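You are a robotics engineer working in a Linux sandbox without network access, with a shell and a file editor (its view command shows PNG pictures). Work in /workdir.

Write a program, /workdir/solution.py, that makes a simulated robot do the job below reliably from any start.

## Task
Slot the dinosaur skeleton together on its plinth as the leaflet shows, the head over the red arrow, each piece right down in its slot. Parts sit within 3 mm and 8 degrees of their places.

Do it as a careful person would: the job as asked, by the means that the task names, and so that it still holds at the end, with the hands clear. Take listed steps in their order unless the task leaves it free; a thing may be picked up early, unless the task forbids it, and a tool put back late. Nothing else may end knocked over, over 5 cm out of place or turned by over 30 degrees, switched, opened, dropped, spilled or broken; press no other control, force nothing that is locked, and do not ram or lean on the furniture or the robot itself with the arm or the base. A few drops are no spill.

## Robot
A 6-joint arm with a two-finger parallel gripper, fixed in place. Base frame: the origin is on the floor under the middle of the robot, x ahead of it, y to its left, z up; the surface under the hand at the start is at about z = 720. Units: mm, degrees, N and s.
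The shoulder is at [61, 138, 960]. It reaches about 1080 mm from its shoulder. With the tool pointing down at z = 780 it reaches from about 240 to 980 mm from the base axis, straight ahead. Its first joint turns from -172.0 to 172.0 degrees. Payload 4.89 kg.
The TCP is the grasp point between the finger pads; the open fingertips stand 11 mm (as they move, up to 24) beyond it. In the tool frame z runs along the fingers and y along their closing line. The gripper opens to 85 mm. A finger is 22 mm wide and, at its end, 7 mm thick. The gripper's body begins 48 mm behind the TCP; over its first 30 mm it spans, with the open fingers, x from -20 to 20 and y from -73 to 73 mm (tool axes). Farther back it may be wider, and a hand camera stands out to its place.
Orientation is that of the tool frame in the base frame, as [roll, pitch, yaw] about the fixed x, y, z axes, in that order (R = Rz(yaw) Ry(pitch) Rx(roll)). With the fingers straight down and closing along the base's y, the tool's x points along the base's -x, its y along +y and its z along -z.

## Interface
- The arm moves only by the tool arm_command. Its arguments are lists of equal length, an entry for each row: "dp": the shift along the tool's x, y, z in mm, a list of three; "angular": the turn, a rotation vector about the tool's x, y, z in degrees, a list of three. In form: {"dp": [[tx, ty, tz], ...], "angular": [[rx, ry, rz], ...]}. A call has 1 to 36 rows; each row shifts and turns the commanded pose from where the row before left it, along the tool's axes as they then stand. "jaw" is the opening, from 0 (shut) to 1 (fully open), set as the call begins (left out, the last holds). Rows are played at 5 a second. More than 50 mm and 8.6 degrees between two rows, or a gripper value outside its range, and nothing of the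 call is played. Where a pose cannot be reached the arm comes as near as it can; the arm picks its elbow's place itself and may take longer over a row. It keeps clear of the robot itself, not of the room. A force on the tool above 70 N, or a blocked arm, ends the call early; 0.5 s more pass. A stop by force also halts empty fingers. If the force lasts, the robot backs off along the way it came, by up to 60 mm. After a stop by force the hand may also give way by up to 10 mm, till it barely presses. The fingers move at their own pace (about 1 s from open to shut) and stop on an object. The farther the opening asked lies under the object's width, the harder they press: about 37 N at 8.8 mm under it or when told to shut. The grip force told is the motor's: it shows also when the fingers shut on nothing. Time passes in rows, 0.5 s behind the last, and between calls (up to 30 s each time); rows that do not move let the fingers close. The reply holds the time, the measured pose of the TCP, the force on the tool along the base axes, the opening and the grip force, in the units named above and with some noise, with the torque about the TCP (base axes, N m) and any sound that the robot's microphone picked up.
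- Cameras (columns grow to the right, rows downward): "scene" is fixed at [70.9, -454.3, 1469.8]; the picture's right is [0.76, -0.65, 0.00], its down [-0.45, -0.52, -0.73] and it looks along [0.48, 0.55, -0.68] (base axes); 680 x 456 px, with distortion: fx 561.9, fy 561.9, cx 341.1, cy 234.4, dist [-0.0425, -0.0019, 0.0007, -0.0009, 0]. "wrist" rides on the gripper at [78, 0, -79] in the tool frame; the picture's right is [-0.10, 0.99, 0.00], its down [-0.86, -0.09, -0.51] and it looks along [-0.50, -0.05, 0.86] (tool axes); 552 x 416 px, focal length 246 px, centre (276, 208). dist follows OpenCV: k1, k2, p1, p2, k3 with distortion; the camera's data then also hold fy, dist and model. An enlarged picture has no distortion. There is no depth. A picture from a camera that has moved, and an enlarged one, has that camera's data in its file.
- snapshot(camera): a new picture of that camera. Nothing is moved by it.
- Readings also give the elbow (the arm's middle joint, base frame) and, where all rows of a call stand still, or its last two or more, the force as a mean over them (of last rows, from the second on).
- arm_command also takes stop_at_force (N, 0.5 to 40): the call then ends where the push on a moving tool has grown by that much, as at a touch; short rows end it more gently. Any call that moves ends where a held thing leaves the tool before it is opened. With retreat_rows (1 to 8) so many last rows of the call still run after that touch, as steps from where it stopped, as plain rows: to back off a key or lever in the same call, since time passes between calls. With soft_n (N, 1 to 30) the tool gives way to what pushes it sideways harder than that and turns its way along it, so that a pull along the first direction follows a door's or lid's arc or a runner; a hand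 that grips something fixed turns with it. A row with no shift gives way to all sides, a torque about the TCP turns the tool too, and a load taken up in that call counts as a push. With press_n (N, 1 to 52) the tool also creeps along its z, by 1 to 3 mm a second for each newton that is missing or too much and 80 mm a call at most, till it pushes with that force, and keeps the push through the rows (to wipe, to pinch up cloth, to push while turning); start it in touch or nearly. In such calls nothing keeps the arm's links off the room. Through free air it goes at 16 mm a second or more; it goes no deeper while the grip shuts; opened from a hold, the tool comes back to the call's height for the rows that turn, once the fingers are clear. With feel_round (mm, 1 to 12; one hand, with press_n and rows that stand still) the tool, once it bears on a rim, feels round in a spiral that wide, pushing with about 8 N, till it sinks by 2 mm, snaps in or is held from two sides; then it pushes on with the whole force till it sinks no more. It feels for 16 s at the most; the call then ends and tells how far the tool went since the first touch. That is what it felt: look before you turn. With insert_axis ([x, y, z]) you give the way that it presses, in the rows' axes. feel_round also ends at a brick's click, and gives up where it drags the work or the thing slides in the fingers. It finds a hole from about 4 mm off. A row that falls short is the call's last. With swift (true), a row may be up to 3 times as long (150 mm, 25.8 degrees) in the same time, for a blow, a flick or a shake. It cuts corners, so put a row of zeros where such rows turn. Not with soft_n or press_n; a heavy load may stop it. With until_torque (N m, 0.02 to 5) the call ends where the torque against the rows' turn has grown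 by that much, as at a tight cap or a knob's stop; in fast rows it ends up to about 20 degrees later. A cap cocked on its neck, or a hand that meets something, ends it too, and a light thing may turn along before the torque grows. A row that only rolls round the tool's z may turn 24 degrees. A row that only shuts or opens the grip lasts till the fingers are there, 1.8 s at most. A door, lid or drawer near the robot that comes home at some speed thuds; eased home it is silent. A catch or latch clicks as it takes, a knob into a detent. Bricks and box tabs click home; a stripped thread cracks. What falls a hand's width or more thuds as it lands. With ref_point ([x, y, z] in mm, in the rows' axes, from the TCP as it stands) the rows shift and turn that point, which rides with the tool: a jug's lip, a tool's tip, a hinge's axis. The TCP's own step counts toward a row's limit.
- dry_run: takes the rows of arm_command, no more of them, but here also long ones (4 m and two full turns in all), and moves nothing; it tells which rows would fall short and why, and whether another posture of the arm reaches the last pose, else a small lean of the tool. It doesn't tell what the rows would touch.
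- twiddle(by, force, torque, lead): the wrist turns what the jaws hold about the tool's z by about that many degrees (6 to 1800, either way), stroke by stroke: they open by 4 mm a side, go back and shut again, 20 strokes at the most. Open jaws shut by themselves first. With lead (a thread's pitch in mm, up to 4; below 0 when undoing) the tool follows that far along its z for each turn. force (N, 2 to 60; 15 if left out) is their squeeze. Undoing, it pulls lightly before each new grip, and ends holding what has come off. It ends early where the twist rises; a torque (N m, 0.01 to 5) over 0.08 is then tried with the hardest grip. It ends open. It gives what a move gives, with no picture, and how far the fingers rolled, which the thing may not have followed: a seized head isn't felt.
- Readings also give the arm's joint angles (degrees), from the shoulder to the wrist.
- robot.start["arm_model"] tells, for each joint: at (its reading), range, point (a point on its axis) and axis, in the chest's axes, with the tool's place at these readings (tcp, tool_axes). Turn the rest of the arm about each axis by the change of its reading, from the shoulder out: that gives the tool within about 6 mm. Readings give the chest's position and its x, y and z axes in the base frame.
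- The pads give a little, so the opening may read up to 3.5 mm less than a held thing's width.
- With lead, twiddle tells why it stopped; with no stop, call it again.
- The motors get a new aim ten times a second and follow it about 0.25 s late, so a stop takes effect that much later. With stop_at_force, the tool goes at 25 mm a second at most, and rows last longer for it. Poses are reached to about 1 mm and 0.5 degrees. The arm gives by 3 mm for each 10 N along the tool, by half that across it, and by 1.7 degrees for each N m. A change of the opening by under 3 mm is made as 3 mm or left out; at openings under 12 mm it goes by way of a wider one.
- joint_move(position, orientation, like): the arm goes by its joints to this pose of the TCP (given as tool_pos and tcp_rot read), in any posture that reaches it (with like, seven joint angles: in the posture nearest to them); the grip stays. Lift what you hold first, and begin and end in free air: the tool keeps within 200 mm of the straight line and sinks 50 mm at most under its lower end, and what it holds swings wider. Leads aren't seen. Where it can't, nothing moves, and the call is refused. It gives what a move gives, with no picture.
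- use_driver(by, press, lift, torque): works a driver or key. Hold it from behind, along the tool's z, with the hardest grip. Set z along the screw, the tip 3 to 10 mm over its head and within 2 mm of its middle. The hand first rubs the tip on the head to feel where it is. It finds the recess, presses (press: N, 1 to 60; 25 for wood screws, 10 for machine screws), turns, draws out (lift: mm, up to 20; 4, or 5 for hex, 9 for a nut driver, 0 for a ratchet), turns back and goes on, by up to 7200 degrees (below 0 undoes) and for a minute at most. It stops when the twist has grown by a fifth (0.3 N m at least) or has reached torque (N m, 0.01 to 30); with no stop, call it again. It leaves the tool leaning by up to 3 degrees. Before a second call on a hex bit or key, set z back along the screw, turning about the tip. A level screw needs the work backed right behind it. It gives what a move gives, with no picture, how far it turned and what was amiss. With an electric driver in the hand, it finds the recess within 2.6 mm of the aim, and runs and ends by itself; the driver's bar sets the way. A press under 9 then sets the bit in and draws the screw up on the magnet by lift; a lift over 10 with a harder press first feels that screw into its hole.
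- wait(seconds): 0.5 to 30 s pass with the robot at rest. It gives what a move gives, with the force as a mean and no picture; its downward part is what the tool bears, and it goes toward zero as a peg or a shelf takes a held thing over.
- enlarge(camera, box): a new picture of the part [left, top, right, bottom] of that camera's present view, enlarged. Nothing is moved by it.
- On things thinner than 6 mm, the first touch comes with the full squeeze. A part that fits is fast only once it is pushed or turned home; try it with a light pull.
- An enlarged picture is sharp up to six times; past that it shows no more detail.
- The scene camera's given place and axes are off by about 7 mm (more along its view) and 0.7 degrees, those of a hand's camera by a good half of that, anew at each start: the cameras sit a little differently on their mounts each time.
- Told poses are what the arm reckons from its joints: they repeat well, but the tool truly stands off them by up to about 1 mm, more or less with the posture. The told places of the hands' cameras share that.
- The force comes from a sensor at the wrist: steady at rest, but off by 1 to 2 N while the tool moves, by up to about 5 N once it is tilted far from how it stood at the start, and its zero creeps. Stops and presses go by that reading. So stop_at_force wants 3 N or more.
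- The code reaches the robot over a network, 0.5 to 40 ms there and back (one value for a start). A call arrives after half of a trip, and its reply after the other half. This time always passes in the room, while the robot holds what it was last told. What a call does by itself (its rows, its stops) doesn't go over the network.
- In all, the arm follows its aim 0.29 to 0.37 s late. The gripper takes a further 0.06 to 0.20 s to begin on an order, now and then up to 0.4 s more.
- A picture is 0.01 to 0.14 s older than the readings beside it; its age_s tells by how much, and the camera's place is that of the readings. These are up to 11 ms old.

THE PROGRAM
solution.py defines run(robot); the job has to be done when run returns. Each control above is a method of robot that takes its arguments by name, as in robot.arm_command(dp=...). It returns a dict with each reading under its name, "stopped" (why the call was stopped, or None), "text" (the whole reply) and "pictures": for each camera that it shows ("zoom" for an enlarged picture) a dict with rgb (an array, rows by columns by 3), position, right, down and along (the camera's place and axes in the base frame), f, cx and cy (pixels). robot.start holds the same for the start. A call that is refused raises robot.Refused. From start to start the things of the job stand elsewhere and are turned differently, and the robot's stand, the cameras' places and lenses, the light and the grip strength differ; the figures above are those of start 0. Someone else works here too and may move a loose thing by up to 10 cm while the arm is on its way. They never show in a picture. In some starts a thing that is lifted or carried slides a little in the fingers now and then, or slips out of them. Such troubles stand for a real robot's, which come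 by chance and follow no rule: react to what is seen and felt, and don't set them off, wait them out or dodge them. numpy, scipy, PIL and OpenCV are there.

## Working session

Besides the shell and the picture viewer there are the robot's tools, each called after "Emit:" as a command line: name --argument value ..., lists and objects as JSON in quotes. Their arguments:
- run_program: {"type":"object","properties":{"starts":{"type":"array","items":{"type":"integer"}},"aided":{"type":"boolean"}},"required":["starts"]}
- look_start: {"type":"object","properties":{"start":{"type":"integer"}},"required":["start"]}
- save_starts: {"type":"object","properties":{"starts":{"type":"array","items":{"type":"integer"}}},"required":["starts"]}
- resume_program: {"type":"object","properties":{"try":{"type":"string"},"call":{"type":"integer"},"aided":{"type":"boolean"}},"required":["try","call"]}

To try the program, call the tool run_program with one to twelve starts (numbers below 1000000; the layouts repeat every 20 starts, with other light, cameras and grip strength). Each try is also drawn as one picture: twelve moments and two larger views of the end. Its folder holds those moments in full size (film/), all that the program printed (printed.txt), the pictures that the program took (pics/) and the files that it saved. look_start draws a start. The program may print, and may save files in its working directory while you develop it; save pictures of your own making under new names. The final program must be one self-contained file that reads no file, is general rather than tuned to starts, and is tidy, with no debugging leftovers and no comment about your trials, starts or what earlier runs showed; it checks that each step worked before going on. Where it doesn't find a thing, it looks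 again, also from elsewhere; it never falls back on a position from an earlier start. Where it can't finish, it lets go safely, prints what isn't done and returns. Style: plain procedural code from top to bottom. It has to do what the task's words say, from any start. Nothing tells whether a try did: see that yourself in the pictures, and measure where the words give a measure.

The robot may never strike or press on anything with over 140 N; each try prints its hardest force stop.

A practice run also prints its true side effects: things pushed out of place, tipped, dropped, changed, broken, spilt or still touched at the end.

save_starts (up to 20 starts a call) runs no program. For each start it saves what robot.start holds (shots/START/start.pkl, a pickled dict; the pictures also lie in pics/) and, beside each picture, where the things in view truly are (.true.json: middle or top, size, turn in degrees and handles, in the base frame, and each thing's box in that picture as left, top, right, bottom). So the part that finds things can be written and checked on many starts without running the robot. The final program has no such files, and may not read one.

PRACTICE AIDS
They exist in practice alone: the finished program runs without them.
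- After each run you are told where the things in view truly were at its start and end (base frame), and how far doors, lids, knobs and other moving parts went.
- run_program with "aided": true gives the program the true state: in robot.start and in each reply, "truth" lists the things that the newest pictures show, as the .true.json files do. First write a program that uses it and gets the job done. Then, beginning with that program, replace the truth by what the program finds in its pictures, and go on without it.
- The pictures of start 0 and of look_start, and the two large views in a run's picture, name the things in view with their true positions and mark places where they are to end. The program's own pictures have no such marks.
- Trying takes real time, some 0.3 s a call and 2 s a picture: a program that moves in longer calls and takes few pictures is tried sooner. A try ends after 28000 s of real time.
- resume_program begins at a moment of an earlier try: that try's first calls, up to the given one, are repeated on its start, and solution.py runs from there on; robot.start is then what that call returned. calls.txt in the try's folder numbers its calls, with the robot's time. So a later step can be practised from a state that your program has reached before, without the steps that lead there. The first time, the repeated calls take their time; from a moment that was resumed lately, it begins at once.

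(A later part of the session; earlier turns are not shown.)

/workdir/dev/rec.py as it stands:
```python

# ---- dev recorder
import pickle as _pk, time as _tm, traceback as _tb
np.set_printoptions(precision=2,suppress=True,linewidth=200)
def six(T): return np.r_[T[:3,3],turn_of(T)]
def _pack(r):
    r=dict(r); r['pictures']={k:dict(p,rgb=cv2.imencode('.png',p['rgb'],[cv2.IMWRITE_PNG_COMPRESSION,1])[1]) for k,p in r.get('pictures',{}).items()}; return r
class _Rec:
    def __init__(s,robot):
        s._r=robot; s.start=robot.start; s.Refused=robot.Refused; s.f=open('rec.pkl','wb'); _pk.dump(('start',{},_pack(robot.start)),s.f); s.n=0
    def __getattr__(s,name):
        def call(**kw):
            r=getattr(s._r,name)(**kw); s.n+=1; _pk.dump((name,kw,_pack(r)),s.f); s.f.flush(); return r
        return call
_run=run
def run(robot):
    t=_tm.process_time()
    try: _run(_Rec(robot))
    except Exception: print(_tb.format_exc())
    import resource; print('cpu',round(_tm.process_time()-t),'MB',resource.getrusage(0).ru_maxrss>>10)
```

```bash
cd /workdir && cat src/80_place* src/90_run*
```

```text
# ---------------------------------------------------------------- measuring the skeleton

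def both_views(job, points, margin):
    cameras = ["wrist", "scene"] if job["scene usable"] else ["wrist"]
    return [view for view in (look(job, camera, points, margin) for camera in cameras) if view]


def shows(job, body, views):
    """Whether a body shows at its pose: fairly in all the views, or clearly in one."""
    return (support(job, body, views) > 0.55
            or any(support(job, body, [view]) > 0.78 for view in views))


def carry_along(job, number, before):
    """Moves the later parts of the skeleton as this part has moved from the pose before."""
    for body in job["skeleton"][number + 1:]:
        if not body["held"]:
            body["pose"] = job["skeleton"][number]["pose"] @ inverse(before) @ body["pose"]


def track_plinth(job):
    """Measures the plinth anew; False if it does not show near its place."""
    plinth, before = job["plinth"], job["plinth"]["pose"]
    views = both_views(job, corners_of(job, plinth), 20)
    align(job, plinth, views, [8, 8, 0, 0, 0, 3], count=1500)
    refine(job, [plinth], views, [free(plinth, [3, 3, 0.3, 0.01, 0.01, 2]),
                                  free(job["mounts"]["scene"], [0.4, 0.4, 0.4, 1e-3, 1e-3, 1e-3])])
    carry_along(job, 0, before)
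    note("plinth", [support(job, plinth, [v]) for v in views], six(inverse(before) @ plinth["pose"])[[0, 1, 2, 5]], bodies=[plinth], views=views, job=job)  #D
    return support(job, plinth, views) > 0.5


def locate_plinth(job):
    """Follows the loose plinth, and seeks it if it has gone; False if it is not found.

    The tool ends where it stood against the plinth.
    """
    plinth, scale, scene = job["plinth"], job["scale"], job["mounts"]["scene"]["pose"]
    station, height = inverse(plinth["pose"]) @ tool_pose(job), plinth["pose"][2, 3]
    if track_plinth(job):
        return True
    job["mounts"]["scene"]["pose"] = scene
    travel(job, job["work"] @ pointing_down((0, 0, 320), 0), load=110, settle=2)
    found = find_plinth(job, height + scale * PLINTH_SIZE[2] / 2)
    job["scale"], before = scale, plinth["pose"]
    if found:
        (x, y), yaw = found["pose"][:2, 3], heading(found["pose"][:3, 0])
        plinth["pose"] = shift(x, y, height) @ turn(yaw * Z)
        carry_along(job, 0, before)
    travel(job, plinth["pose"] @ station, load=110, settle=2)
    return track_plinth(job)


def overhangs(piece):
    """Whether a piece's place is beyond the legs, so that a push on it rocks the backbone."""
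    return abs(piece["along"]) > LEG_PLACE


def hip_at(job, end):
    """The backbone's joint with a leg, in the backbone's axes; end is positive toward the head."""
    return np.sign(end) * LEG_PLACE * job["scale"] * X


def follow_backbone(job, end, rock=4):
    """Refits the backbone, which may have rocked by so many degrees on the leg at one end."""
    backbone = job["skeleton"][3]
    before, hip = backbone["pose"], hip_at(job, end)
    views = both_views(job, corners_of(job, backbone), 10 + 2 * rock)
    _, gap, astray = off_seat(job, backbone, hip)
    backbone["pose"] = before @ shift(0, max(-gap, 0), -astray)
    align(job, backbone, views, rock * np.array([0.6, 0.2, 0, 0.4, 0.2, 1]), hip, count=250 * rock)
    refine(job, [backbone], views, [free(backbone, [2, 0.7, 0.15, 1.5, 0.5, 2], hip)], (4, 2, 2))
    carry_along(job, 3, before)
    note("    bb", off_seat(job, backbone, hip), off_seat(job, backbone, -hip), [support(job, backbone, [v]) for v in views], bodies=[backbone], views=views, job=job)  #D
    return views


def hold_up(job, piece, bearing):
    """A scene view of the held piece, raised and leant away so that the arm does not hide it."""
    hover, eye = tool_pose(job), job["robot"].start["pictures"]["scene"]["position"]
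    axis = apply(turn((heading(hover[:3, 3] - eye) + bearing) * Z), Y)
    raised = shift(0, 0, 90) @ hover
    move(job, raised, pose((turn(28 * axis) @ hover)[:3, :3], raised[:3, 3]), settle=2)
    view = look(job, "scene", corners_of(job, piece), 20)
    move(job, raised, hover, step=20, settle=2)
    return view


def measure_joint(job, piece, doubt):
    """Measures how the piece sits in the fingers, and the parts beneath that it slots into.

    It may have slid by doubt times the usual. False if one of them does not show.
    """
    bearers = job["skeleton"][1:3] if piece["kind"] == "backbone" else job["skeleton"][3:4]
    bodies, corners = [piece] + bearers, corners_of(job, piece)
    views = both_views(job, np.vstack([corners, corners - 35 * Z]), 20)
    pads, before = apply(inverse(piece["pose"]), 15 * Z), [body["pose"] for body in bodies]
    hovering, slide = off_seat(job, piece)[1] > JOINT_DEPTH, doubt * np.array([5, 5, 0, 0, 0, 8])
    align(job, piece, views[-1:], slide, pads, 3000 * doubt)
    note("  joint sup", piece["kind"], support(job, piece, views[1:], 0.7))  #D
    if hovering and views[1:] and support(job, piece, views[1:], 0.7) < 0.55:
        piece["pose"] = before[0]
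        views[1] = hold_up(job, piece, 60 * (doubt % 3 - 1)) or views[1]
        note("HOLDUP")  #D
        align(job, piece, views[1:], slide, pads, 3000 * doubt)
    freedoms = [free(piece, [3, 3, 0.3, 0.3, 0.15, 3], pads)]
    freedoms += [free(body, [0.5, 0.2, 0.3, 0.8, 0.15, 0.15]) for body in bearers]
    refine(job, bodies, views, freedoms, (6, 4, 3, 2, 2))
    for b, b0 in zip(bodies, before): note("joint", b["kind"], [support(job, b, [v]) for v in views], six(inverse(b0) @ b["pose"]))  #D
    note(None, bodies=bodies, views=views, job=job)  #D
    if all(shows(job, body, views) for body in bodies):
        return True
    for body, place in zip(bodies, before):
        body["pose"] = place
    return False


def joint_of(job, piece):
    """The point, in a piece's axes, that comes to bear on its seat."""
    if piece["kind"] in (*LEGS, "backbone"):
        return np.zeros(3)
    return crossings(piece["kind"], 0).min() * job["scale"] * Y


def off_seat(job, piece, point=None):
    """How far a piece's joint stands from its seat: sideways, up the slot and out of its plane."""
    point = joint_of(job, piece) if point is None else point
    place = tool_pose(job) @ piece["pose"] if piece["held"] else piece["pose"]
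    return apply(inverse(seat_of(job, piece)) @ place, point) - point


# ---------------------------------------------------------------- slotting a piece in

def tool_for(job, piece, height):
    """The tool pose that holds a piece so far over its seat; a cross piece may face either way."""
    place = seat_of(job, piece) @ shift(0, height, 0)
    turns = (0,) if piece["kind"] == "backbone" else (0, 180)
    ahead = heading(job["work"][:3, 0])
    return min((place @ turn(angle * Y) @ inverse(piece["pose"]) for angle in turns),
               key=lambda tool: abs(wrapped(tool_yaw(tool) - ahead)))


def load_on(job, piece):
    """The force on the held piece, in the axes of its seat."""
    return (force_on(job) - job["idle force"]) @ seat_of(job, piece)[:3, :3]


def _state(job, piece, what):  #D
    note("  " + what, off_seat(job, piece), load_on(job, piece), np.degrees(seat_of(job, piece)[2, 2]), (job["reading"]["stopped"] or "")[:50])  #D
def enter_plinth(job, piece):
    """Gets a leg's feet into their slot, which has no lead-in; False if they stay on its rim.

    The leg leans, so that the low edge of its feet dips into the slot. Under a light push it slides
    up to the slot's wall and is then righted.
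    """
    rim = PLINTH_SLOT_DEPTH * job["scale"]
    mouth = tool_for(job, piece, rim + 1.5) @ piece["pose"]
    rows = [(-1.8, 10)] * 5 + [(offset, 10) for offset in np.linspace(-1.2, 4, 9)]
    rows += zip(np.linspace(4, 0.5, 11), np.linspace(10, 0, 11))
    poses = [mouth @ shift(0, 0, offset) @ turn(lean * X) @ inverse(piece["pose"])
             for offset, lean in rows]
    move(job, poses[0], step=5)
    move(job, *poses[1:], settle=3, press_n=4.5)
    _state(job, piece, "enter")  #D
    return off_seat(job, piece)[1] < rim - 1.5


def enter_joint(job, piece):
    """Lowers the held piece into the mouth of its joint; False if it meets the rim instead."""
    depth = 17 if overhangs(piece) else 13
    move(job, tool_for(job, piece, JOINT_DEPTH + 3), step=5)
    move(job, tool_for(job, piece, depth), step=1.5, stop_at_force=12)
    _state(job, piece, "enter")  #D
    return off_seat(job, piece)[1] < depth + 5


def push_home(job, piece):
    """Pushes the held piece down its tight slot in short strokes, giving way to side loads."""
    last_gap = last_push = np.inf
    for _ in range(40):
        gap, load = off_seat(job, piece)[1], load_on(job, piece)
        _state(job, piece, "push")  #D
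        bears = gap < 1.3 and last_gap - gap < 0.4 and load[1] > last_push + 1
        if bears or gap < -1.2 or load[1] > 25 or not holding(job, piece):
            break
        stroke = np.clip(0.2 * load, -0.8, 0.8) * (1, 0, 1) - np.clip(gap, 1.2, 2.5) * Y
        move_by(job, seat_of(job, piece)[:3, :3] @ stroke)
        last_gap, last_push = gap, load[1]
    ease_off(job, piece)


def ease_off(job, piece):
    """Takes most of the push off a seated piece."""
    move_by(job, ARM_GIVE * max(load_on(job, piece)[1] - 4, 0) * Z)


def wiggle_to(job, piece, target, amplitude):
    """Moves the tool to a target close by, rolling the held piece to and fro in its slot."""
    tool, seat = tool_pose(job), seat_of(job, piece)
    step, pivot = inverse(tool) @ target, seat @ shift(*joint_of(job, piece) + 4 * Y)
    rolls = amplitude * np.array([1, 1, 0, -1, -1, 0] * 3 + [0.6, 0.6, 0, -0.3, -0.3, 0])
    move(job, *(pivot @ turn(roll * Z) @ inverse(pivot)
                @ nudged(tool, min(row / 18, 1) * np.r_[step[:3, 3], turn_of(step)])
                for row, roll in enumerate(rolls, 1)), settle=2)


def wiggle_home(job, piece):
    """Works the held piece down a slot beyond the legs, where a plain push would tip the backbone.

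    Rolled to and fro, the slot's sides slip in turn under a light push; where they stick, the
    strokes grow. The hand leans a little with the backbone's rocking, or the piece would jam.
    """
    backbone, hip = job["skeleton"][3], hip_at(job, piece["along"])
    rest, last_gap, stalls = backbone["pose"], np.inf, 0
    for _ in range(20):
        follow_backbone(job, piece["along"])
        _state(job, piece, "push")  #D
        gap, push = off_seat(job, piece)[1], load_on(job, piece)[1]
        rock = turn_of(inverse(rest) @ backbone["pose"])[2]
        stalls = stalls + 1 if last_gap - gap < 0.8 else 0
        bears = gap < 0.3 or gap < 1.3 and last_gap - gap < 0.4 or gap < 2 and push > 3
        if bears or push > 10 or abs(rock) > 11 or not holding(job, piece):
            break
        if gap > 12 and not stalls:
            lead, amplitude, lean = 4, 7, 0
        else:
            lead, amplitude, lean = min(2.2 + stalls, 6), min(5 + stalls, 7), np.clip(rock, -2, 2)
        leaning = nudged(rest, np.array([0, 0, 0, 0, 0, lean]), hip) @ inverse(backbone["pose"])
        wiggle_to(job, piece, leaning @ tool_for(job, piece, max(gap - lead, -0.7)), amplitude)
        last_gap = gap


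def drive_home(job, piece):
    """Takes the held piece from the mouth of its slot to its seat, and lets go."""
    if overhangs(piece):
        wiggle_home(job, piece)
    else:
        push_home(job, piece)
    piece.update(pose=tool_pose(job) @ piece["pose"], held=False)
    set_jaws(job, free_opening(piece))
    move_by(job, 45 * piece["pose"][:3, 1], step=8, settle=0)


def free_opening(piece):
    """How far the jaws can open round a piece that stands among its neighbours."""
    return 10 if piece["kind"].endswith("rib") else 13


def slot_in(job, piece):
    """Pushes the piece that is held over its slot home and lets go; False if it does not go in."""
    enter = enter_plinth if piece["kind"] in LEGS else enter_joint
    for attempt in range(1, 5):
        if not (holding(job, piece) and locate_plinth(job)):
            break
        job["idle force"] = force_on(job)
        if measure_joint(job, piece, attempt) and enter(job, piece):
            drive_home(job, piece)
            return True
        move(job, tool_for(job, piece, HOVER), step=5, settle=2)
    return False


# ---------------------------------------------------------------- checking and pressing home

def grip_from_above(job, piece, point):
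    """The tool pose with the fingertips on the faces of a placed piece, at a point in its axes."""
    ahead = heading(job["work"][:3, 0])
    yaw = ahead + wrapped(2 * (heading(piece["pose"][:3, 2]) + 90 - ahead)) / 2
    return pointing_down(apply(piece["pose"], point) + fingertip_reach(THICKNESS) * Z, yaw)


def close_on(job, piece, grip, opening):
    """Goes down to a grip on a placed piece and shuts the jaws; False if they do not hold it."""
    travel(job, grip @ shift(0, 0, -40), settle=2, jaw=opening / 85)
    job["idle force"], piece["width"] = force_on(job), THICKNESS
    if move(job, grip, step=3, stop_at_force=5):
        set_jaws(job, 0)
    note("  regrip", job["reading"]["opening"], job["reading"]["force"])  #D
    if holding(job, piece):
        return True
    set_jaws(job, opening)
    move(job, grip @ shift(0, 0, -45), step=8, settle=2)
    return False


def hover_over(job, along):
    """Brings the hand camera over a place along the skeleton."""
    x, y, _ = apply(job["plinth"]["pose"], along * job["scale"] * X)
    ahead = heading(job["work"][:3, 0])
    travel(job, pointing_down((x, y, clear_height(job)), ahead), settle=2)


def reseat_backbone(job, end, views):
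    """Grips the backbone's top edge over one leg, guides it into that leg and pushes it down."""
    backbone, leg, scale = job["skeleton"][3], job["skeleton"][1 if end > 0 else 2], job["scale"]
    before, seat, hip = backbone["pose"], seat_of(job, backbone), hip_at(job, end)
    align(job, leg, views, [0, 0, 0, 6, 0, 0], count=100)
    refine(job, [leg], views, [free(leg, [0.1, 0.1, 0.2, 3, 0.2, 0.05])])
    aside, gap, _ = off_seat(job, backbone, hip)
    grip = grip_from_above(job, backbone, hip + 16 * scale * Y)
    held = between_pads(grip, before)
    astray = (hip_of(job, leg) - apply(grip @ held, hip - 11 * scale * Y)) * (1, 1, 0)
    note("  leg", off_seat(job, leg, 92 * Y), astray, [support(job, leg, [v]) for v in views], bodies=[leg], views=views, job=job)  #D
    if close_on(job, backbone, grip, 26):
        if gap > 9:
            move(job, shift(0, 0, 2) @ grip, shift(*(astray + 2 * Z)) @ grip, step=1.5)
            move(job, shift(*(astray + (7 - gap) * Z)) @ grip, step=1.2, stop_at_force=8)
        home = seat @ shift(-np.clip(aside / 2, -0.8, 0.8), 0, 0) @ inverse(held)
        note("  entered", (tool_pose(job) - home)[:3, 3], job["reading"]["force"], (job["reading"]["stopped"] or "")[:50])  #D
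        move(job, shift(0, 0, -5.5) @ home, step=1.2, stop_at_force=18)
        note("  reseat", (tool_pose(job) - home)[:3, 3], job["reading"]["force"], (job["reading"]["stopped"] or "")[:50])  #D
        ease_off(job, backbone)
        move_by(job, (home - tool_pose(job))[:3, 3] * (1, 1, 0))
        note("  centred", (tool_pose(job) - home)[:3, 3], job["reading"]["force"])  #D
        set_jaws(job, 20)
        backbone["pose"] = tool_pose(job) @ held
        carry_along(job, 3, before)


def settle_backbone(job, end):
    """Sees that the backbone is right down in both legs, with these upright; False if it is not."""
    backbone = job["skeleton"][3]
    for allowed in (1.2, 1.2, 1.4, 1.6, 2.0, 2.5):
        hover_over(job, -30 * np.sign(end))
        locate_plinth(job)
        views = follow_backbone(job, end, 10)
        for pivot, height in ((-end, 3), (end, 3), (-end, 10), (end, 10)):
            if not shows(job, backbone, views):
                before = backbone["pose"]
                backbone["pose"] = seat_of(job, backbone) @ shift(0, height, 0)
                carry_along(job, 3, before)
                views = follow_backbone(job, pivot, 20)
        if not shows(job, backbone, views):
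            return False
        offsets = {end: off_seat(job, backbone, hip_at(job, end)) for end in (1, -1)}
        higher = max(offsets, key=lambda end: offsets[end][1])
        note("BACK", *offsets.values(), turn_of(inverse(seat_of(job, backbone)) @ backbone["pose"])[0])  #D
        if abs(offsets[higher][0]) < allowed and offsets[higher][1] < allowed:
            return True
        reseat_backbone(job, higher, views)
    return False


def measure_placed(job, piece, gap):
    """Measures a piece that stands about so far over its seat; False if it does not show."""
    hover_over(job, piece["along"] + 60 * np.sign(piece["along"]))
    bearer, joint = job["skeleton"][0 if piece["kind"] in LEGS else 3], joint_of(job, piece)
    piece["pose"] = seat_of(job, piece) @ shift(0, gap, 0)
    views = [dict(view, mount=dict(view["mount"]))
             for view in both_views(job, corners_of(job, piece), 40)]
    cameras = [free(view["mount"], [0.7, 0.7, 0.4, 1e-3, 1e-3, 1e-3]) for view in views]
    refine(job, [bearer], views, cameras, (4, 2))
    align(job, piece, views, [0, 5, 0.5, 5, 2, 2], joint, count=1500)
    refine(job, [bearer, piece], views, [free(piece, [0.2, 2, 0.3, 2, 1.5, 1.5], joint), *cameras])
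    note("CHECK", piece["kind"], off_seat(job, piece), turn_of(inverse(seat_of(job, piece)) @ piece["pose"]), [support(job, piece, [v]) for v in views], bodies=[piece, bearer], views=views, job=job)  #D
    return shows(job, piece, views)


def push_again(job, piece):
    """Grips a piece that stands partway down its slot, rights it and pushes it home."""
    gap = off_seat(job, piece)[1]
    grip = grip_from_above(job, piece, np.append(GRIPS[piece["kind"]][0], 0) * job["scale"])
    if close_on(job, piece, grip, free_opening(piece) + 3 * (gap > 9)):
        piece.update(pose=between_pads(tool_pose(job), piece["pose"]), held=True)
        if gap > 9:
            move(job, tool_for(job, piece, max(gap, 14)), step=1.5)
            measure_joint(job, piece, 1)
            move(job, tool_for(job, piece, 13), step=1.5, stop_at_force=12)
        drive_home(job, piece)


def settle_piece(job, piece):
    """Sees that a placed piece is right down, and pushes again if not; False if it is not then."""
    if piece["kind"] == "backbone":
        return settle_backbone(job, 1)
    for allowed in (1.2, 1.6, 2.0, 2.5):
        if overhangs(piece) and not settle_backbone(job, piece["along"]):
            return False
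        gap = max(off_seat(job, piece)[1], 0)
        if not (measure_placed(job, piece, gap)
                or locate_plinth(job) and measure_placed(job, piece, gap)
                or measure_placed(job, piece, gap + 10)):
            return False
        if off_seat(job, piece)[1] < allowed:
            return True
        push_again(job, piece)
    return False


# ---------------------------------------------------------------- the job

def engaged(job, piece):
    """Whether a piece that was found loose stands in its own slot, if not yet right down."""
    aside, gap, astray = off_seat(job, piece)
    axes = (inverse(seat_of(job, piece)) @ piece["pose"])[:3, :3]
    mouth = PLINTH_SLOT_DEPTH - 4 if piece["kind"] in LEGS else JOINT_DEPTH - 4
    square = axes[2, 2] if piece["kind"] == "backbone" else abs(axes[2, 2])
    return axes[1, 1] > 0.9 and square > 0.97 and gap < mouth and abs(aside) < 9 and abs(astray) < 4


def handle(job, piece):
    """Slots a loose piece in, or else puts it where it can be taken better; True if it is in."""
    grip = plan_grip(job, piece)
    if on_board(job, piece) and not upright(piece) and (not grip or len(job["failed grips"]) > 1):
        job["failed grips"] = []
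        drag_clear(job, piece)
        return False
    if not (grip and fetch(job, piece, grip)):
        return False
    if not grip["final"]:
        put_down(job, piece, grip["place"], grip["opening"])
        return False
    if slot_in(job, piece):
        return True
    if holding(job, piece):
        place = parking_place(job, piece)
        over = shift(0, 0, CARRYING_HEIGHT) @ place @ inverse(piece["pose"])
        carry(job, piece, low_routes(job, piece, tool_pose(job), over)[0])
        put_down(job, piece, place, 22)
    else:
        piece.update(pose=tool_pose(job) @ piece["pose"], held=False)
    if len(job["skeleton"]) > 3:
        settle_backbone(job, 1)
    return False


def parking_place(job, piece):
    """A free place on the board for a piece that is held upright over the skeleton."""
    spot = apply(job["work"], -125 * X) if piece["kind"] == "backbone" else job["spots"][0]
    foot = KIT[piece["kind"]]["low"][1] * job["scale"]
    return shift(*spot - foot * Z) @ squared(tool_pose(job) @ piece["pose"])


def join_skeleton(job, piece, found_in_slot):
    """Counts a piece that is in its slot with the skeleton; False if it is not right down there."""
    job["loose"] = without(job["loose"], piece)
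    job["skeleton"].append(piece)
    measured = found_in_slot and piece["kind"] != "backbone"
    seen_home = measured and off_seat(job, piece)[1] < 1.5
    if measured and not seen_home:
        push_again(job, piece)
    if settle_piece(job, piece) or seen_home:
        note("DONE")  #D
        del piece["views"]
        return True
    job["skeleton"].pop()
    return False


def add_piece(job, kind, along):
    """Finds a piece of this kind and slots it in at its place; False if that cannot be done."""
    piece, job["failed grips"], misfits = None, [], 0
    for _ in range(20):
        last_place = piece and piece.get("last held at", piece["pose"][:3, 3])
        if not piece:
            piece = find_piece(job, kind, along, job["loose"])
        elif not inspect(job, piece):
            job["lost at"][kind] = last_place
            piece = find_piece(job, kind, along, [])
        if not piece:
            break
        piece["along"] = along
        if len(job["skeleton"]) > 3 and not on_board(job, piece):
            hover_over(job, 0)
            follow_backbone(job, along, 10)
        found_in_slot = engaged(job, piece)
        if found_in_slot or handle(job, piece):
            if join_skeleton(job, piece, found_in_slot):
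                return True
            misfits += 1
        if misfits == 3:
            break
    return False


def set_up(job):
    """Finds the plinth, calibrates the cameras on it and finds the pieces; False if that fails."""
    for _ in range(3):
        job.update(scale=1.0, mounts={"wrist": {"pose": pose()}, "scene": {"pose": pose()}})
        job["plinth"] = find_plinth(job, PLINTH_TOP_GUESS)
        if job["plinth"] and calibrate_hand_camera(job):
            job.update(work=work_frame(job), skeleton=[job["plinth"]])
            take_stock(job)
            note("scale", 1000 * job["scale"], "permille", job["scene usable"], six(job["plinth"]["pose"]))  #D
            return True
        move(job, pointing_down((450, 0, PLINTH_TOP_GUESS + 340), 0))
    return False


def leave(job):
    """Sets down whatever is still in the fingers, and lifts the hand clear."""
    if job["reading"]["gripper_force"] > 10 and job["reading"]["opening"] > 2:
        move_by(job, (job["work"][2, 3] + 25 - tool_pose(job)[2, 3]) * Z, step=4, stop_at_force=4)
        withdraw(job, min(job["reading"]["opening"] + 12, 85))
    move_by(job, (clear_height(job) + 60 - tool_pose(job)[2, 3]) * Z)


def run(robot):
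    job = {"robot": robot, "reading": robot.start, "skeleton": [], "loose": [], "lost at": {},
           "random": np.random.default_rng(0)}
    globals()["JOB"] = job  #D
    job["hand camera"] = inverse(tool_pose(job)) @ told_pose(robot.start["pictures"]["wrist"])
    steps = list(STEPS)
    try:
        if set_up(job):
            while steps and add_piece(job, *steps[0]):
                steps.pop(0)
            if len(job["skeleton"]) > 3 and not settle_backbone(job, -1):
                print("The backbone is not right down in the legs.")
        else:
            print("The plinth could not be found and measured.")
    except robot.Refused as refusal:
        print("The robot refused a call:", refusal)
    if job["skeleton"]:
        leave(job)
    if steps:
        print("Not slotted in:", ", ".join(kind for kind, _ in steps))
```

```bash
cd /workdir && cat src/10_models* src/30_vision* src/40_robot*
```

```text
# Outlines of the kit's plates in mm at nominal size. The cross pieces are symmetric: their right
# halves are given, with y up from the foot.
HALF_OUTLINES = {
    "foreleg": """
        12.5,73 21.2,53.9 19.3,30.6 16.4,17.5 16.3,1.4 17.8,0 34.1,0 35.6,1.4 35.7,17 31.7,30.7
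        38.5,53.8 35.7,78.8 21.3,103.9 11.7,105.9 5.2,105.7 3.2,102.6 3.2,92.4""",
    "hind leg": """
        15.5,73.1 29.8,54 27.9,31 25,17.4 25,1.9 26.2,0 42.9,0 44.4,1.5 44.3,17.7 40.4,30.8
        47.2,54 44.4,79 26.5,104 12.7,105.9 5.2,105.9 3.2,102.9 3.2,92.6""",
    "large rib": """
        3.2,60.6 3.2,50.1 5.1,47.1 10.4,47.2 11.5,48.4 12.1,54.7 14.2,55.1 20.8,50.4 27.7,42.5
        31.8,34.9 35.2,24.6 36.9,12.5 35.9,1.3 37.1,0 43.4,0 44.7,1.4 45.4,13.9 43.7,27.8
        39.2,41.8 32.1,53.9 23.8,62.5 12.1,69.7 11.4,72.1 8.5,73 7.6,85.7 3.7,89.5""",
    "medium rib": """
        3.2,49.9 3.2,39.5 5.1,36.5 10,36.5 11.4,37.5 11.7,42.9 14,43.7 18.8,39.9 24.2,32.7
        27.9,24.2 29.4,16.9 29.7,9.6 28.6,1.3 30.2,0 36.5,0 37.8,1.6 38.7,12.3 37.1,24.6 33.7,35.4
        27.5,46 20.7,52.8 12.1,58.4 11.4,61 8.8,62.5 7.4,74.6 4.4,78.7""",
    "small rib": """
        3.2,38.4 3.2,27.9 5.1,25 10.3,25 11.4,26 11.8,29.7 14.1,30.5 16.7,27.8 20,22.2 21.8,15.5
        21.9,8.1 20.4,1.4 21.7,0 28.3,0 29.8,1.3 30.9,11 29.9,21.3 26.2,31.6 20.9,39.2 12,46.5
        11.5,49.3 8.7,51 7.9,63.5 4,67.4""",
    "tail bone": """
        3.2,12.5 3.2,2.9 5.2,0 11.4,0 12.6,1.3 12.6,12.5 19.6,18.8 19.2,20.9 8.5,25.6 6.7,36.6
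        2.8,39.5""",
    "frill": """
        3.2,14.5 3.2,2.9 5.2,0 18.5,0 19.9,2.7 25.7,6.3 31.3,11.4 35.8,17.9 38.2,24.6 42.7,26.4
        44.8,29.9 43.6,34.7 37.9,37.9 36.7,41.8 39.6,46.2 38.6,51 34.2,53.4 29.3,52.1 25.2,56.4
        24.7,62.3 21.1,65.2 16.8,64.8 13.8,62 6.5,63.7 5,67.2 1.5,69.4""",
    "horns": """
        3.2,12.3 3.2,2.8 5.1,0 13.2,0 15.2,17 23.8,32.3 25.7,52.2 24.7,53.2 21.3,53.3 14.7,35.6
        5.5,27.5""",
}
# The backbone has x toward the head and its origin midway between the ends of its two leg slots.
BACKBONE_OUTLINE = """
    -207.2,-27.8 -206.2,-28.8 -182.6,-28.8 -142.3,-20.6 -106.4,-14.3 -82.2,-13.5 -80.2,-10.4
    -80.2,0.1 -73.9,0.1 -73.9,-9.8 -72.7,-12.4 -39.2,-4.8 -0.1,1 39.1,-4.8 72.7,-12.4 73.9,-10.4
    73.9,0 80.1,0 80.3,-10.6 82.1,-13.3 102,-13.4 125.8,-25 148.5,-28.8 182.8,-28.9 188.5,-22.1
    176.3,-17.6 176.5,-15.4 187.3,-15.6 195.7,-20.3 197.8,-19.5 195.2,-6 182.8,5.7 179.4,25.7
    177.8,26 170.3,10.7 163.5,9.8 149,16.5 141.4,17.7 140,15.6 139.9,6.6 133.5,6.7 133.5,15.3
    131.2,19.1 125.1,20.1 115,19.7 113,16.9 112.9,8 106.6,8 106.6,16.7 104.8,19.2 100,19.3 78,21.9
    57.1,26.9 56.3,25.4 56.2,16.8 49.9,16.7 49.7,25.1 47.2,29.5 36.9,32.1 35.1,29.8 34.9,20.9
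    28.7,20.9 28.6,29.6 26.2,33 15.5,34.2 14,31.9 13.9,23 7.7,23 7.5,32.1 5.7,34.8 -0.1,35.2
    -5.5,34.9 -7.2,32.3 -7,23.3 -13.3,23.3 -13.5,32 -15.3,34.4 -26.3,33.6 -28.4,30.4 -28.6,21.8
    -34.9,21.7 -35.2,30.5 -36.5,33 -47.5,30.7 -49.6,26.7 -49.8,18.1 -56.2,17.9 -56,26.3 -57.3,28.4
    -75.9,24.6 -98.1,18.4 -100.7,14 -100.9,5.6 -107.2,5.5 -107.2,13.6 -109.5,15.5 -123.5,11.4
    -126,6.3 -126,-1.9 -132.4,-1.8 -132.3,6.6 -133.5,8.4 -148.5,3.8 -150.9,-1.5 -150.9,-9.9
    -157.5,-9.9 -157.5,-1.1 -158.5,0.3 -182.7,-7.7 -207.1,-23.1"""
# ---------------------------------------------------------------- pictures

def told_pose(picture):
    u, _, v = np.linalg.svd(np.array([picture[axis] for axis in ("right", "down", "along")]).T)
    return pose(u @ v, picture["position"])


def make_view(picture, mount, tool, opening):
    """A picture with what is needed to measure in it; mount corrects its camera's told pose."""
    rgb = np.asarray(picture["rgb"], np.uint8)
    tone = cv2.GaussianBlur(60 * np.log(np.float32(rgb) + 45), (0, 0), 0.8)
    noise = np.median(np.linalg.norm(tone[:, 2:] - tone[:, :-2], axis=2)) / 2
    return {"rgb": rgb, "tone": tone, "noise": max(noise, 0.15), "told": told_pose(picture),
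            "mount": mount, "f": picture["f"], "tool": tool,
            "centre": np.array([picture["cx"], picture["cy"]]) - 0.5,
            "hand": hand_plates(tool, opening, 1.5)}


def camera_pose(view):
    return view["told"] @ view["mount"]["pose"]


def project(view, points):
    """Pixels and depths of points in the base frame."""
    seen = apply(inverse(camera_pose(view)), points)
    depth = np.maximum(seen[..., 2], 1.0)
    return seen[..., :2] / depth[..., None] * view["f"] + view["centre"], depth


def in_picture(view, pixels, margin=3):
    rows, columns = view["rgb"].shape[:2]
    return ((pixels >= margin) & (pixels < (columns - 1 - margin, rows - 1 - margin))).all(-1)


def read_pixels(image, pixels):
    pixels = pixels.astype(np.float32)
    return cv2.remap(image, pixels[..., 0], pixels[..., 1], cv2.INTER_LINEAR,
                     borderMode=cv2.BORDER_REPLICATE)


def look_up(image, pixels, *layer):
    """The values at the nearest pixels; the border's stand for all that lie outside."""
    columns = np.clip(pixels[..., 0] + 0.5, 0, image.shape[1] - 1).astype(int)
    rows = np.clip(pixels[..., 1] + 0.5, 0, image.shape[0] - 1).astype(int)
    return image[(rows, columns, *layer)]


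def direction_bin(x, y):
    return np.round(np.arctan2(y, x) * 12 / np.pi).astype(int) % 12


def edge_distances(view):
    """For twelve directions of an edge's normal, the distance to such an edge in 1/5 pixels."""
    if "distances" not in view:
        dx, dy = (cv2.Sobel(view["tone"], cv2.CV_32F, *way) / 8 for way in ((1, 0), (0, 1)))
        xx, yy, xy = (dx * dx).sum(2), (dy * dy).sum(2), (dx * dy).sum(2)
        angle = np.arctan2(2 * xy, xx - yy) / 2
        strength = 20 * np.sqrt(np.hypot(xx - yy, 2 * xy)) / view["noise"]
        gx, gy = strength * np.cos(angle), strength * np.sin(angle)
        edges = cv2.Canny(gx.astype(np.int16), gy.astype(np.int16), 55, 90, L2gradient=True) > 0
        bins = direction_bin(gx, gy)
        view["distances"] = np.full((*edges.shape, 12), 255, np.uint8)
        for k in range(12):
            others = np.uint8(~(edges & ((bins - k + 1) % 12 <= 2)))
            distances = cv2.distanceTransform(others, cv2.DIST_L2, 3)[1:-1, 1:-1]
            view["distances"][1:-1, 1:-1, k] = np.minimum(5 * distances + 0.5, 255)
    return view["distances"]


# ---------------------------------------------------------------- fitting plates to pictures

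def placing_of(job, body, view):
    """Maps a body's nominal outline to the base frame. A held body's pose is in the tool frame."""
    place = view["tool"] @ body["pose"] if body.get("held") else body["pose"]
    return place @ np.diag([job["scale"]] * 3 + [1])


def unhidden(job, body, view, points):
    """Which points of a body lie in the picture, clear of the hand and of all known bodies."""
    eye = camera_pose(view)[:3, 3]
    clear = in_picture(view, project(view, points)[0])
    if not body.get("held"):
        clear &= points[:, 2] > body.get("hidden below", -np.inf)
    bodies = [body] + [other for other in job["skeleton"] + job["loose"]
                       if other is not body and not other["kind"] == body["kind"] == "plinth"]
    plates = [(KIT[other["kind"]], placing_of(job, other, view)) for other in bodies]
    for shape, placing in plates + view["hand"]:
        clear[clear] = ~hidden_by(shape, placing, points[clear], eye)
    return clear


def visible_edges(job, body, view):
    """A body's edge samples that show in a view: points, pixels, normals, depths, silhouette."""
    placing = placing_of(job, body, view)
    points, tangents, first, second = KIT[body["kind"]]["edges"].transpose(1, 0, 2)
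    to_eye = unit(apply(np.linalg.inv(placing), camera_pose(view)[:3, 3]) - points)
    facing = np.c_[(to_eye * first).sum(1), (to_eye * second).sum(1)]
    silhouette = facing[:, 0] * facing[:, 1] < 0
    pixels, depth = project(view, apply(placing, points))
    along = project(view, apply(placing, points + tangents))[0] - pixels
    per_mm = view["f"] / depth
    narrowest = facing.min(1) * 2 * KIT[body["kind"]]["half"] * per_mm
    keep = silhouette | ((narrowest > 3) & (tangents[:, 2] == 0))
    keep &= np.linalg.norm(along, axis=1) > 0.3 * per_mm
    if body["kind"] == "plinth":
        keep &= first[:, 2] > 0
    keep[keep] = unhidden(job, body, view, apply(placing, points + 0.25 * (first + second))[keep])
    normals = unit(along[:, ::-1] * (1, -1))
    return points[keep], pixels[keep], normals[keep], depth[keep], silhouette[keep]


def match_edges(job, body, view, reach):
    """Pairs each visible edge sample with the likeliest edge within reach pixels of it."""
    points, pixels, normals, _, silhouette = visible_edges(job, body, view)
    offsets, found = np.zeros(len(points)), np.zeros(len(points), bool)
    if len(points):
        steps = np.arange(-reach - 1, reach + 1.01, 0.5)
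        line = pixels[:, None] + normals[:, None] * steps[:, None]
        along = (normals[:, ::-1] * (1, -1))[:, None]
        profile = sum(read_pixels(view["tone"], line + k * along) for k in (-1.5, 0, 1.5)) / 3
        slope = np.linalg.norm(profile[:, 2:] - profile[:, :-2], axis=2)
        left, middle, right = slope[:, :-2], slope[:, 1:-1], slope[:, 2:]
        peaks = (middle > left) & (middle >= right) & (middle > 2.2 * view["noise"])
        merit = peaks * np.sqrt(middle) * np.exp(-(steps[2:-2] / reach) ** 2)
        best = np.arange(len(points)), merit.argmax(1)
        bend = np.minimum((left - 2 * middle + right)[best], -1e-6)
        offsets, found = steps[2:-2][best[1]] + 0.25 * (left - right)[best] / bend, peaks[best]
    return {"body": body, "view": view, "points": points[found], "normals": normals[found],
            "pixels": (pixels + normals * offsets[:, None])[found],
            "offsets": np.where(found, offsets, np.inf), "silhouette": silhouette}


def free(node, spread, pivot=np.zeros(3)):
    """Frees a body's or a mount's pose for a fit, with the expected error in its own axes."""
    return {"node": node, "start": node["pose"].copy(), "spread": np.array(spread, float),
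            "pivot": np.array(pivot, float)}


def solve(job, matches, freedoms, softness=1.0, fit_scale=False):
    """Robust least squares on matched edges; changes the freed poses and, if asked, the scale."""
    size = 6 * len(freedoms) + 1
    prior = np.r_[np.concatenate([f["spread"] for f in freedoms]), 0.05 if fit_scale else 1e-7]
    for _ in range(4):
        normal = np.diag(prior ** -2)
        pull = np.zeros(size)
        for k, freedom in enumerate(freedoms):
            moved, pivot = inverse(freedom["start"]) @ freedom["node"]["pose"], freedom["pivot"]
            pull[6 * k:6 * k + 6] = -np.r_[apply(moved, pivot) - pivot, turn_of(moved)]
        pull = normal @ pull
        for match in matches:
            body, view, normals = match["body"], match["view"], match["normals"]
            to_camera = inverse(camera_pose(view)) @ placing_of(job, body, view)
            seen = apply(to_camera, match["points"])
            ray, per_mm = seen[:, :2] / seen[:, 2:], view["f"] / seen[:, 2]
            error = ((match["pixels"] - ray * view["f"] - view["centre"]) * normals).sum(1)
            in_camera = np.c_[normals, -(normals * ray).sum(1)] * per_mm[:, None]
            in_body = in_camera @ to_camera[:3, :3] / job["scale"]
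            rows = np.zeros((len(error), size))
            rows[:, -1] = (in_body * match["points"]).sum(1)
            for k, freedom in enumerate(freedoms):
                if freedom["node"] is body:
                    arm = match["points"] * job["scale"] - freedom["pivot"]
                    rows[:, 6 * k:6 * k + 6] = np.c_[in_body, np.radians(np.cross(arm, in_body))]
                elif freedom["node"] is view["mount"]:
                    twist = np.radians(np.cross(seen, in_camera))
                    rows[:, 6 * k:6 * k + 6] = -np.c_[in_camera, twist]
            noise = np.hypot(0.4, 0.1 * per_mm) * softness
            weight = 1 / (noise ** 2 + error ** 2) / 4
            normal += rows.T @ (rows * weight[:, None])
            pull += rows.T @ (weight * error)
        change = np.linalg.solve(normal, pull)
        job["scale"] += change[-1]
        for k, freedom in enumerate(freedoms):
            node = freedom["node"]
            node["pose"] = nudged(node["pose"], change[6 * k:6 * k + 6], freedom["pivot"])
    return np.linalg.inv(normal)


def refine(job, bodies, views, freedoms, reaches=(4, 3, 2, 2), fit_scale=False):
    for reach in reaches:
        matches = [match_edges(job, body, view, reach) for body in bodies for view in views]
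        covariance = solve(job, matches, freedoms, reach / 2, fit_scale)
    return covariance


def support(job, body, views, slack=0.2):
    """The share of a body's visible edges that lie within slack mm of the pictures' edges."""
    hits = total = 0
    for view in views:
        depth = project(view, placing_of(job, body, view)[:3, 3])[1]
        tolerance = min(np.hypot(0.8, slack * view["f"] / depth), 3)
        match = match_edges(job, body, view, round(tolerance) + 1)
        weight = np.where(match["silhouette"], 1.0, 0.4)
        hits += weight[abs(match["offsets"]) < tolerance].sum()
        total += weight.sum()
    return hits / (total + 5)


def align(job, body, views, span, pivot=np.zeros(3), count=3000):
    """Moves a body, by up to span in its own axes, to where its edges best meet the pictures'."""
    random, span = np.random.default_rng(0), np.array(span, float)
    samples = []
    for view in views:
        points, _, normals, depth, _ = visible_edges(job, body, view)
        if len(points) > 10:
            some = random.permutation(len(points))[:160]
            samples.append((view, points[some] * job["scale"] - pivot,
                            direction_bin(*normals[some].T), view["f"] / depth.mean()))
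    if not samples:
        return

    def misfit(changes, share):
        turns = Rotation.from_rotvec(changes[:, 3:], degrees=True).as_matrix()
        cost = 0
        for view, points, bins, per_mm in samples:
            moved = points @ turns.transpose(0, 2, 1) + (changes[:, :3] + pivot)[:, None]
            pixels = project(view, apply(placing_of(job, body, view), moved / job["scale"]))[0]
            cap = 1.5 + 0.3 * share * span[:3].max() * per_mm
            gaps = np.float32(look_up(edge_distances(view), pixels, bins)) / 5
            cost = cost + np.minimum(gaps / cap, 1).sum(1)
        return cost

    best = np.zeros((1, 6))
    for share in (1, 0.3, 0.12, 0.05):
        changes = best[random.integers(len(best), size=count)]
        changes = np.vstack([best, changes + share * span * random.uniform(-1, 1, (count, 6))])
        cost = np.concatenate([misfit(batch, share) for batch in np.array_split(changes, 12)])
        best = changes[np.argsort(cost)[:round(30 * share) + 2]]
    body["pose"] = nudged(body["pose"], best[0], pivot)


# ---------------------------------------------------------------- the robot

def tool_pose(job):
    reading = job["reading"]
    axes = Rotation.from_euler("xyz", reading["tcp_rot"], degrees=True).as_matrix()
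    return pose(axes, reading["tool_pos"])


def tool_yaw(tool):
    """The heading of a tool pose, whatever its lean."""
    axes = tool[:3, :3] * (-1, 1, -1)
    return np.degrees(np.arctan2(axes[1, 0] - axes[0, 1], axes[0, 0] + axes[1, 1]))


def path_between(start, end, step, twist=8):
    """Poses from start to end, eased at both ends. The wrist never turns through the back."""
    yaws = tool_yaw(start), tool_yaw(end)
    first, last = (turn(-yaw * Z) @ pose(tool[:3, :3]) for yaw, tool in zip(yaws, (start, end)))
    lean, run = turn_of(inverse(first) @ last), end[:3, 3] - start[:3, 3]
    angle = abs(yaws[1] - yaws[0]) + np.linalg.norm(lean)
    count = max(int(np.ceil(max(np.linalg.norm(run) / step, angle / twist))), 1)
    slow = step < 10 or (count < 2 and np.linalg.norm(run) < 10)
    paces = [1] * count if slow else [0.4] + [1] * (count - 1) + [0.45, 0.15]
    return [shift(*(start[:3, 3] + share * run)) @ turn((yaws[0] + share * (yaws[1] - yaws[0])) * Z)
            @ first @ turn(share * lean) for share in np.cumsum(paces) / count]


def rows_of(poses):
    steps = [inverse(before) @ after for before, after in zip(poses, poses[1:])]
    return {"dp": [step[:3, 3].tolist() for step in steps],
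            "angular": [turn_of(step).tolist() for step in steps]}


def in_reach(job, *targets):
    """Whether the arm could go through these poses."""
    poses = [tool_pose(job)]
    for target in targets:
        path = path_between(poses[-1], target, 40)
        poses += [path[(len(path) - 1) * third // 3] for third in (1, 2, 3)]
    return "would fall short" not in job["robot"].dry_run(**rows_of(poses))["text"]


def move(job, *targets, step=40, settle=1, **options):
    """Moves the tool through the target poses; False if it was stopped or fell short."""
    poses = [tool_pose(job)]
    for target in targets:
        poses += path_between(poses[-1], target, step)
    poses += poses[-1:] * settle
    for first in range(0, len(poses) - 1, 36):
        job["reading"] = job["robot"].arm_command(**rows_of(poses[first:first + 37]), **options)
        if job["reading"]["stopped"] or "out of reach" in job["reading"]["text"]:
            if not job["reading"]["stopped"]: note("SHORT", [l for l in job["reading"]["text"].split("\n") if "out of reach" in l])  #D
            return False
    return True


def move_by(job, vector, **options):
    return move(job, shift(*vector) @ tool_pose(job), **options)


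def clear_height(job):
    """The height of the TCP at which the fingers pass over the finished skeleton."""
    return job["work"][2, 3] + SKELETON_HEIGHT * job["scale"] + 40


def travel(job, target, load=0.0, **options):
    """Goes to a pose up, across and down, with the fingers and their load clear of the skeleton.

    Where the arm does not reach so high with the tool leaning, the tool is righted on the way.
    """
    height = clear_height(job) + load
    if np.linalg.norm((target - tool_pose(job))[:2, 3]) < 3:
        return move(job, target, **options)
    for righted in (False, True):
        corners = [shift(0, 0, height - end[2, 3]) @ end for end in (tool_pose(job), target)
                   if end[2, 3] < height - 1]
        if righted:
            corners = [pointing_down(corner[:3, 3], tool_yaw(corner)) for corner in corners]
        arrived = move(job, *corners, target, **options)
        if arrived or job["reading"]["stopped"]:
            break
    return arrived


def set_jaws(job, opening):
    move(job, settle=2, jaw=opening / 85)


def force_on(job):
    return np.array(job["reading"]["force"])


def look(job, camera, points=None, margin=15):
    """A new view, enlarged on the given points; None if they are not in the camera's field."""
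    robot, tool, mount = job["robot"], tool_pose(job), job["mounts"][camera]
    whole = robot.start["pictures"][camera]
    size = np.array(whole["rgb"].shape[1::-1])
    if points is None:
        picture = dict(robot.snapshot(camera=camera)["pictures"][camera])
        if picture.get("dist") is not None:
            f, cx, cy = picture["f"], picture["cx"], picture["cy"]
            matrix = np.array([[f, 0, cx], [0, f, cy], [0, 0, 1]])
            picture["rgb"] = cv2.undistort(picture["rgb"], matrix, np.array(picture["dist"]))
    else:
        told = tool @ job["hand camera"] if camera == "wrist" else told_pose(whole)
        lens = {"told": told, "mount": mount, "f": whole["f"], "centre": (whole["cx"], whole["cy"])}
        pixels, depth = project(lens, points)
        border = margin * whole["f"] / depth.mean()
        low, high = np.clip([pixels.min(0) - border, pixels.max(0) + border], 0, size)
        if (high - low).min() < 8:
            return None
        least = max(1 / 6, whole["f"] / depth.mean() / 3)  # at most three pixels to the mm
        span = size * min(max(*(high - low) / size, least), 0.95)
        corner = np.clip((low + high - span) / 2, 0, size - span)
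        box = [int(value) for value in (*corner, *(corner + span))]
        picture = robot.enlarge(camera=camera, box=box)["pictures"]["zoom"]
    return make_view(picture, mount, tool, job["reading"]["opening"])


def corners_of(job, body):
    """The corners of a body's outline in the base frame."""
    outline = KIT[body["kind"]]["outline"]
    return apply(placing_of(job, body, {"tool": tool_pose(job)}), np.c_[outline, 0 * outline[:, 0]])
```

```bash
cd /workdir && cat dev/build.sh dev/x3.py dev/x5.py dev/resume.sh; ls tmp/state | tail -5; ps aux | grep python | head
```

```text
#!/bin/bash
cd /workdir
if [ "$1" = final ]; then cat src/*.py | grep -v '#D$' > solution.py
else cat src/*.py dev/note.py "$@" dev/rec.py > solution.py; fi
python3 -m py_compile solution.py
python3 dev/lint.py "$1"

# ---- dev: inject drops while carrying
_carry=carry; _DROP={'rng':None,'n':{}}
DROP_P=0.6
def carry(job,piece,route):
    if _DROP['rng'] is None: _DROP['rng']=np.random.default_rng(int(abs(job['work'][:3,3].sum())*1000)+SEED)
    rng=_DROP['rng']; key=len(job['skeleton'])
    if holding(job,piece) and key not in _DROP['n']:
        _DROP['n'][key]=1
        if rng.random()<DROP_P:
            poses=[tool_pose(job)]
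            for t in route: poses+=path_between(poses[-1],t,40)
            k=0 if rng.random()<0.4 else rng.integers(1,len(poses)+1)
            part=poses[:k+1]
            for first in range(0,len(part)-1,36): job['reading']=job['robot'].arm_command(**rows_of(part[first:first+37]))
            note('DROP',piece['kind'],k,len(poses),apply(inverse(job['work']),corners_of(job,piece)).min(0))
            move(job,shift(*rng.normal(0,1.2,3))@tool_pose(job)@turn(rng.normal(0,2,3)),jaw=min(1,(piece['width']+14)/85),settle=2); move_by(job,-60*tool_pose(job)[:3,2]); set_jaws(job,0)
            return
    _carry(job,piece,route)
SEED=0
def run(robot):
    job=_load(robot); piece=job['piece']; piece['views']=[]
    if not slot_in(job,piece): return print('failed')
    job["loose"] = without(job["loose"], piece); job["skeleton"].append(piece)
    if not settle_piece(job,piece): return print('failed 2')
    note('DONE')
    if len(job['skeleton'])<15: survey(job)
    for kind, along in STEPS[len(job['skeleton'])-1:]:
        if not add_piece(job, kind, along): return print("Not done:", kind)
    move_by(job, 80 * Z)
#!/bin/bash
# resume.sh STATE harness.py
cd /workdir
python3 - "$1" > tmp/st.py <<'P'
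import sys,base64,zlib
print("_STATE=%r"%base64.b64encode(zlib.compress(open(f'/workdir/tmp/state/{sys.argv[1]}.pkl','rb').read())))
print('''def _load(robot):
    import pickle,base64,zlib
    job=pickle.loads(zlib.decompress(base64.b64decode(_STATE))); job.update(robot=robot,reading=dict(robot.start))
    robot.start=dict(robot.start,pictures={k:dict(p,rgb=np.zeros(p['rgb'],np.uint8)) for k,p in job['pictures'].items()})
    globals()['JOB']=job; return job''')
P
dev/build.sh tmp/st.py "$2"
055_start11_369.pkl
055_start11_454.pkl
055_start11_56.pkl
055_start11_568.pkl
055_start11_730.pkl
agent    13711  0.0  0.0   4320  2656 ?        S    07:25   0:00 grep python
```

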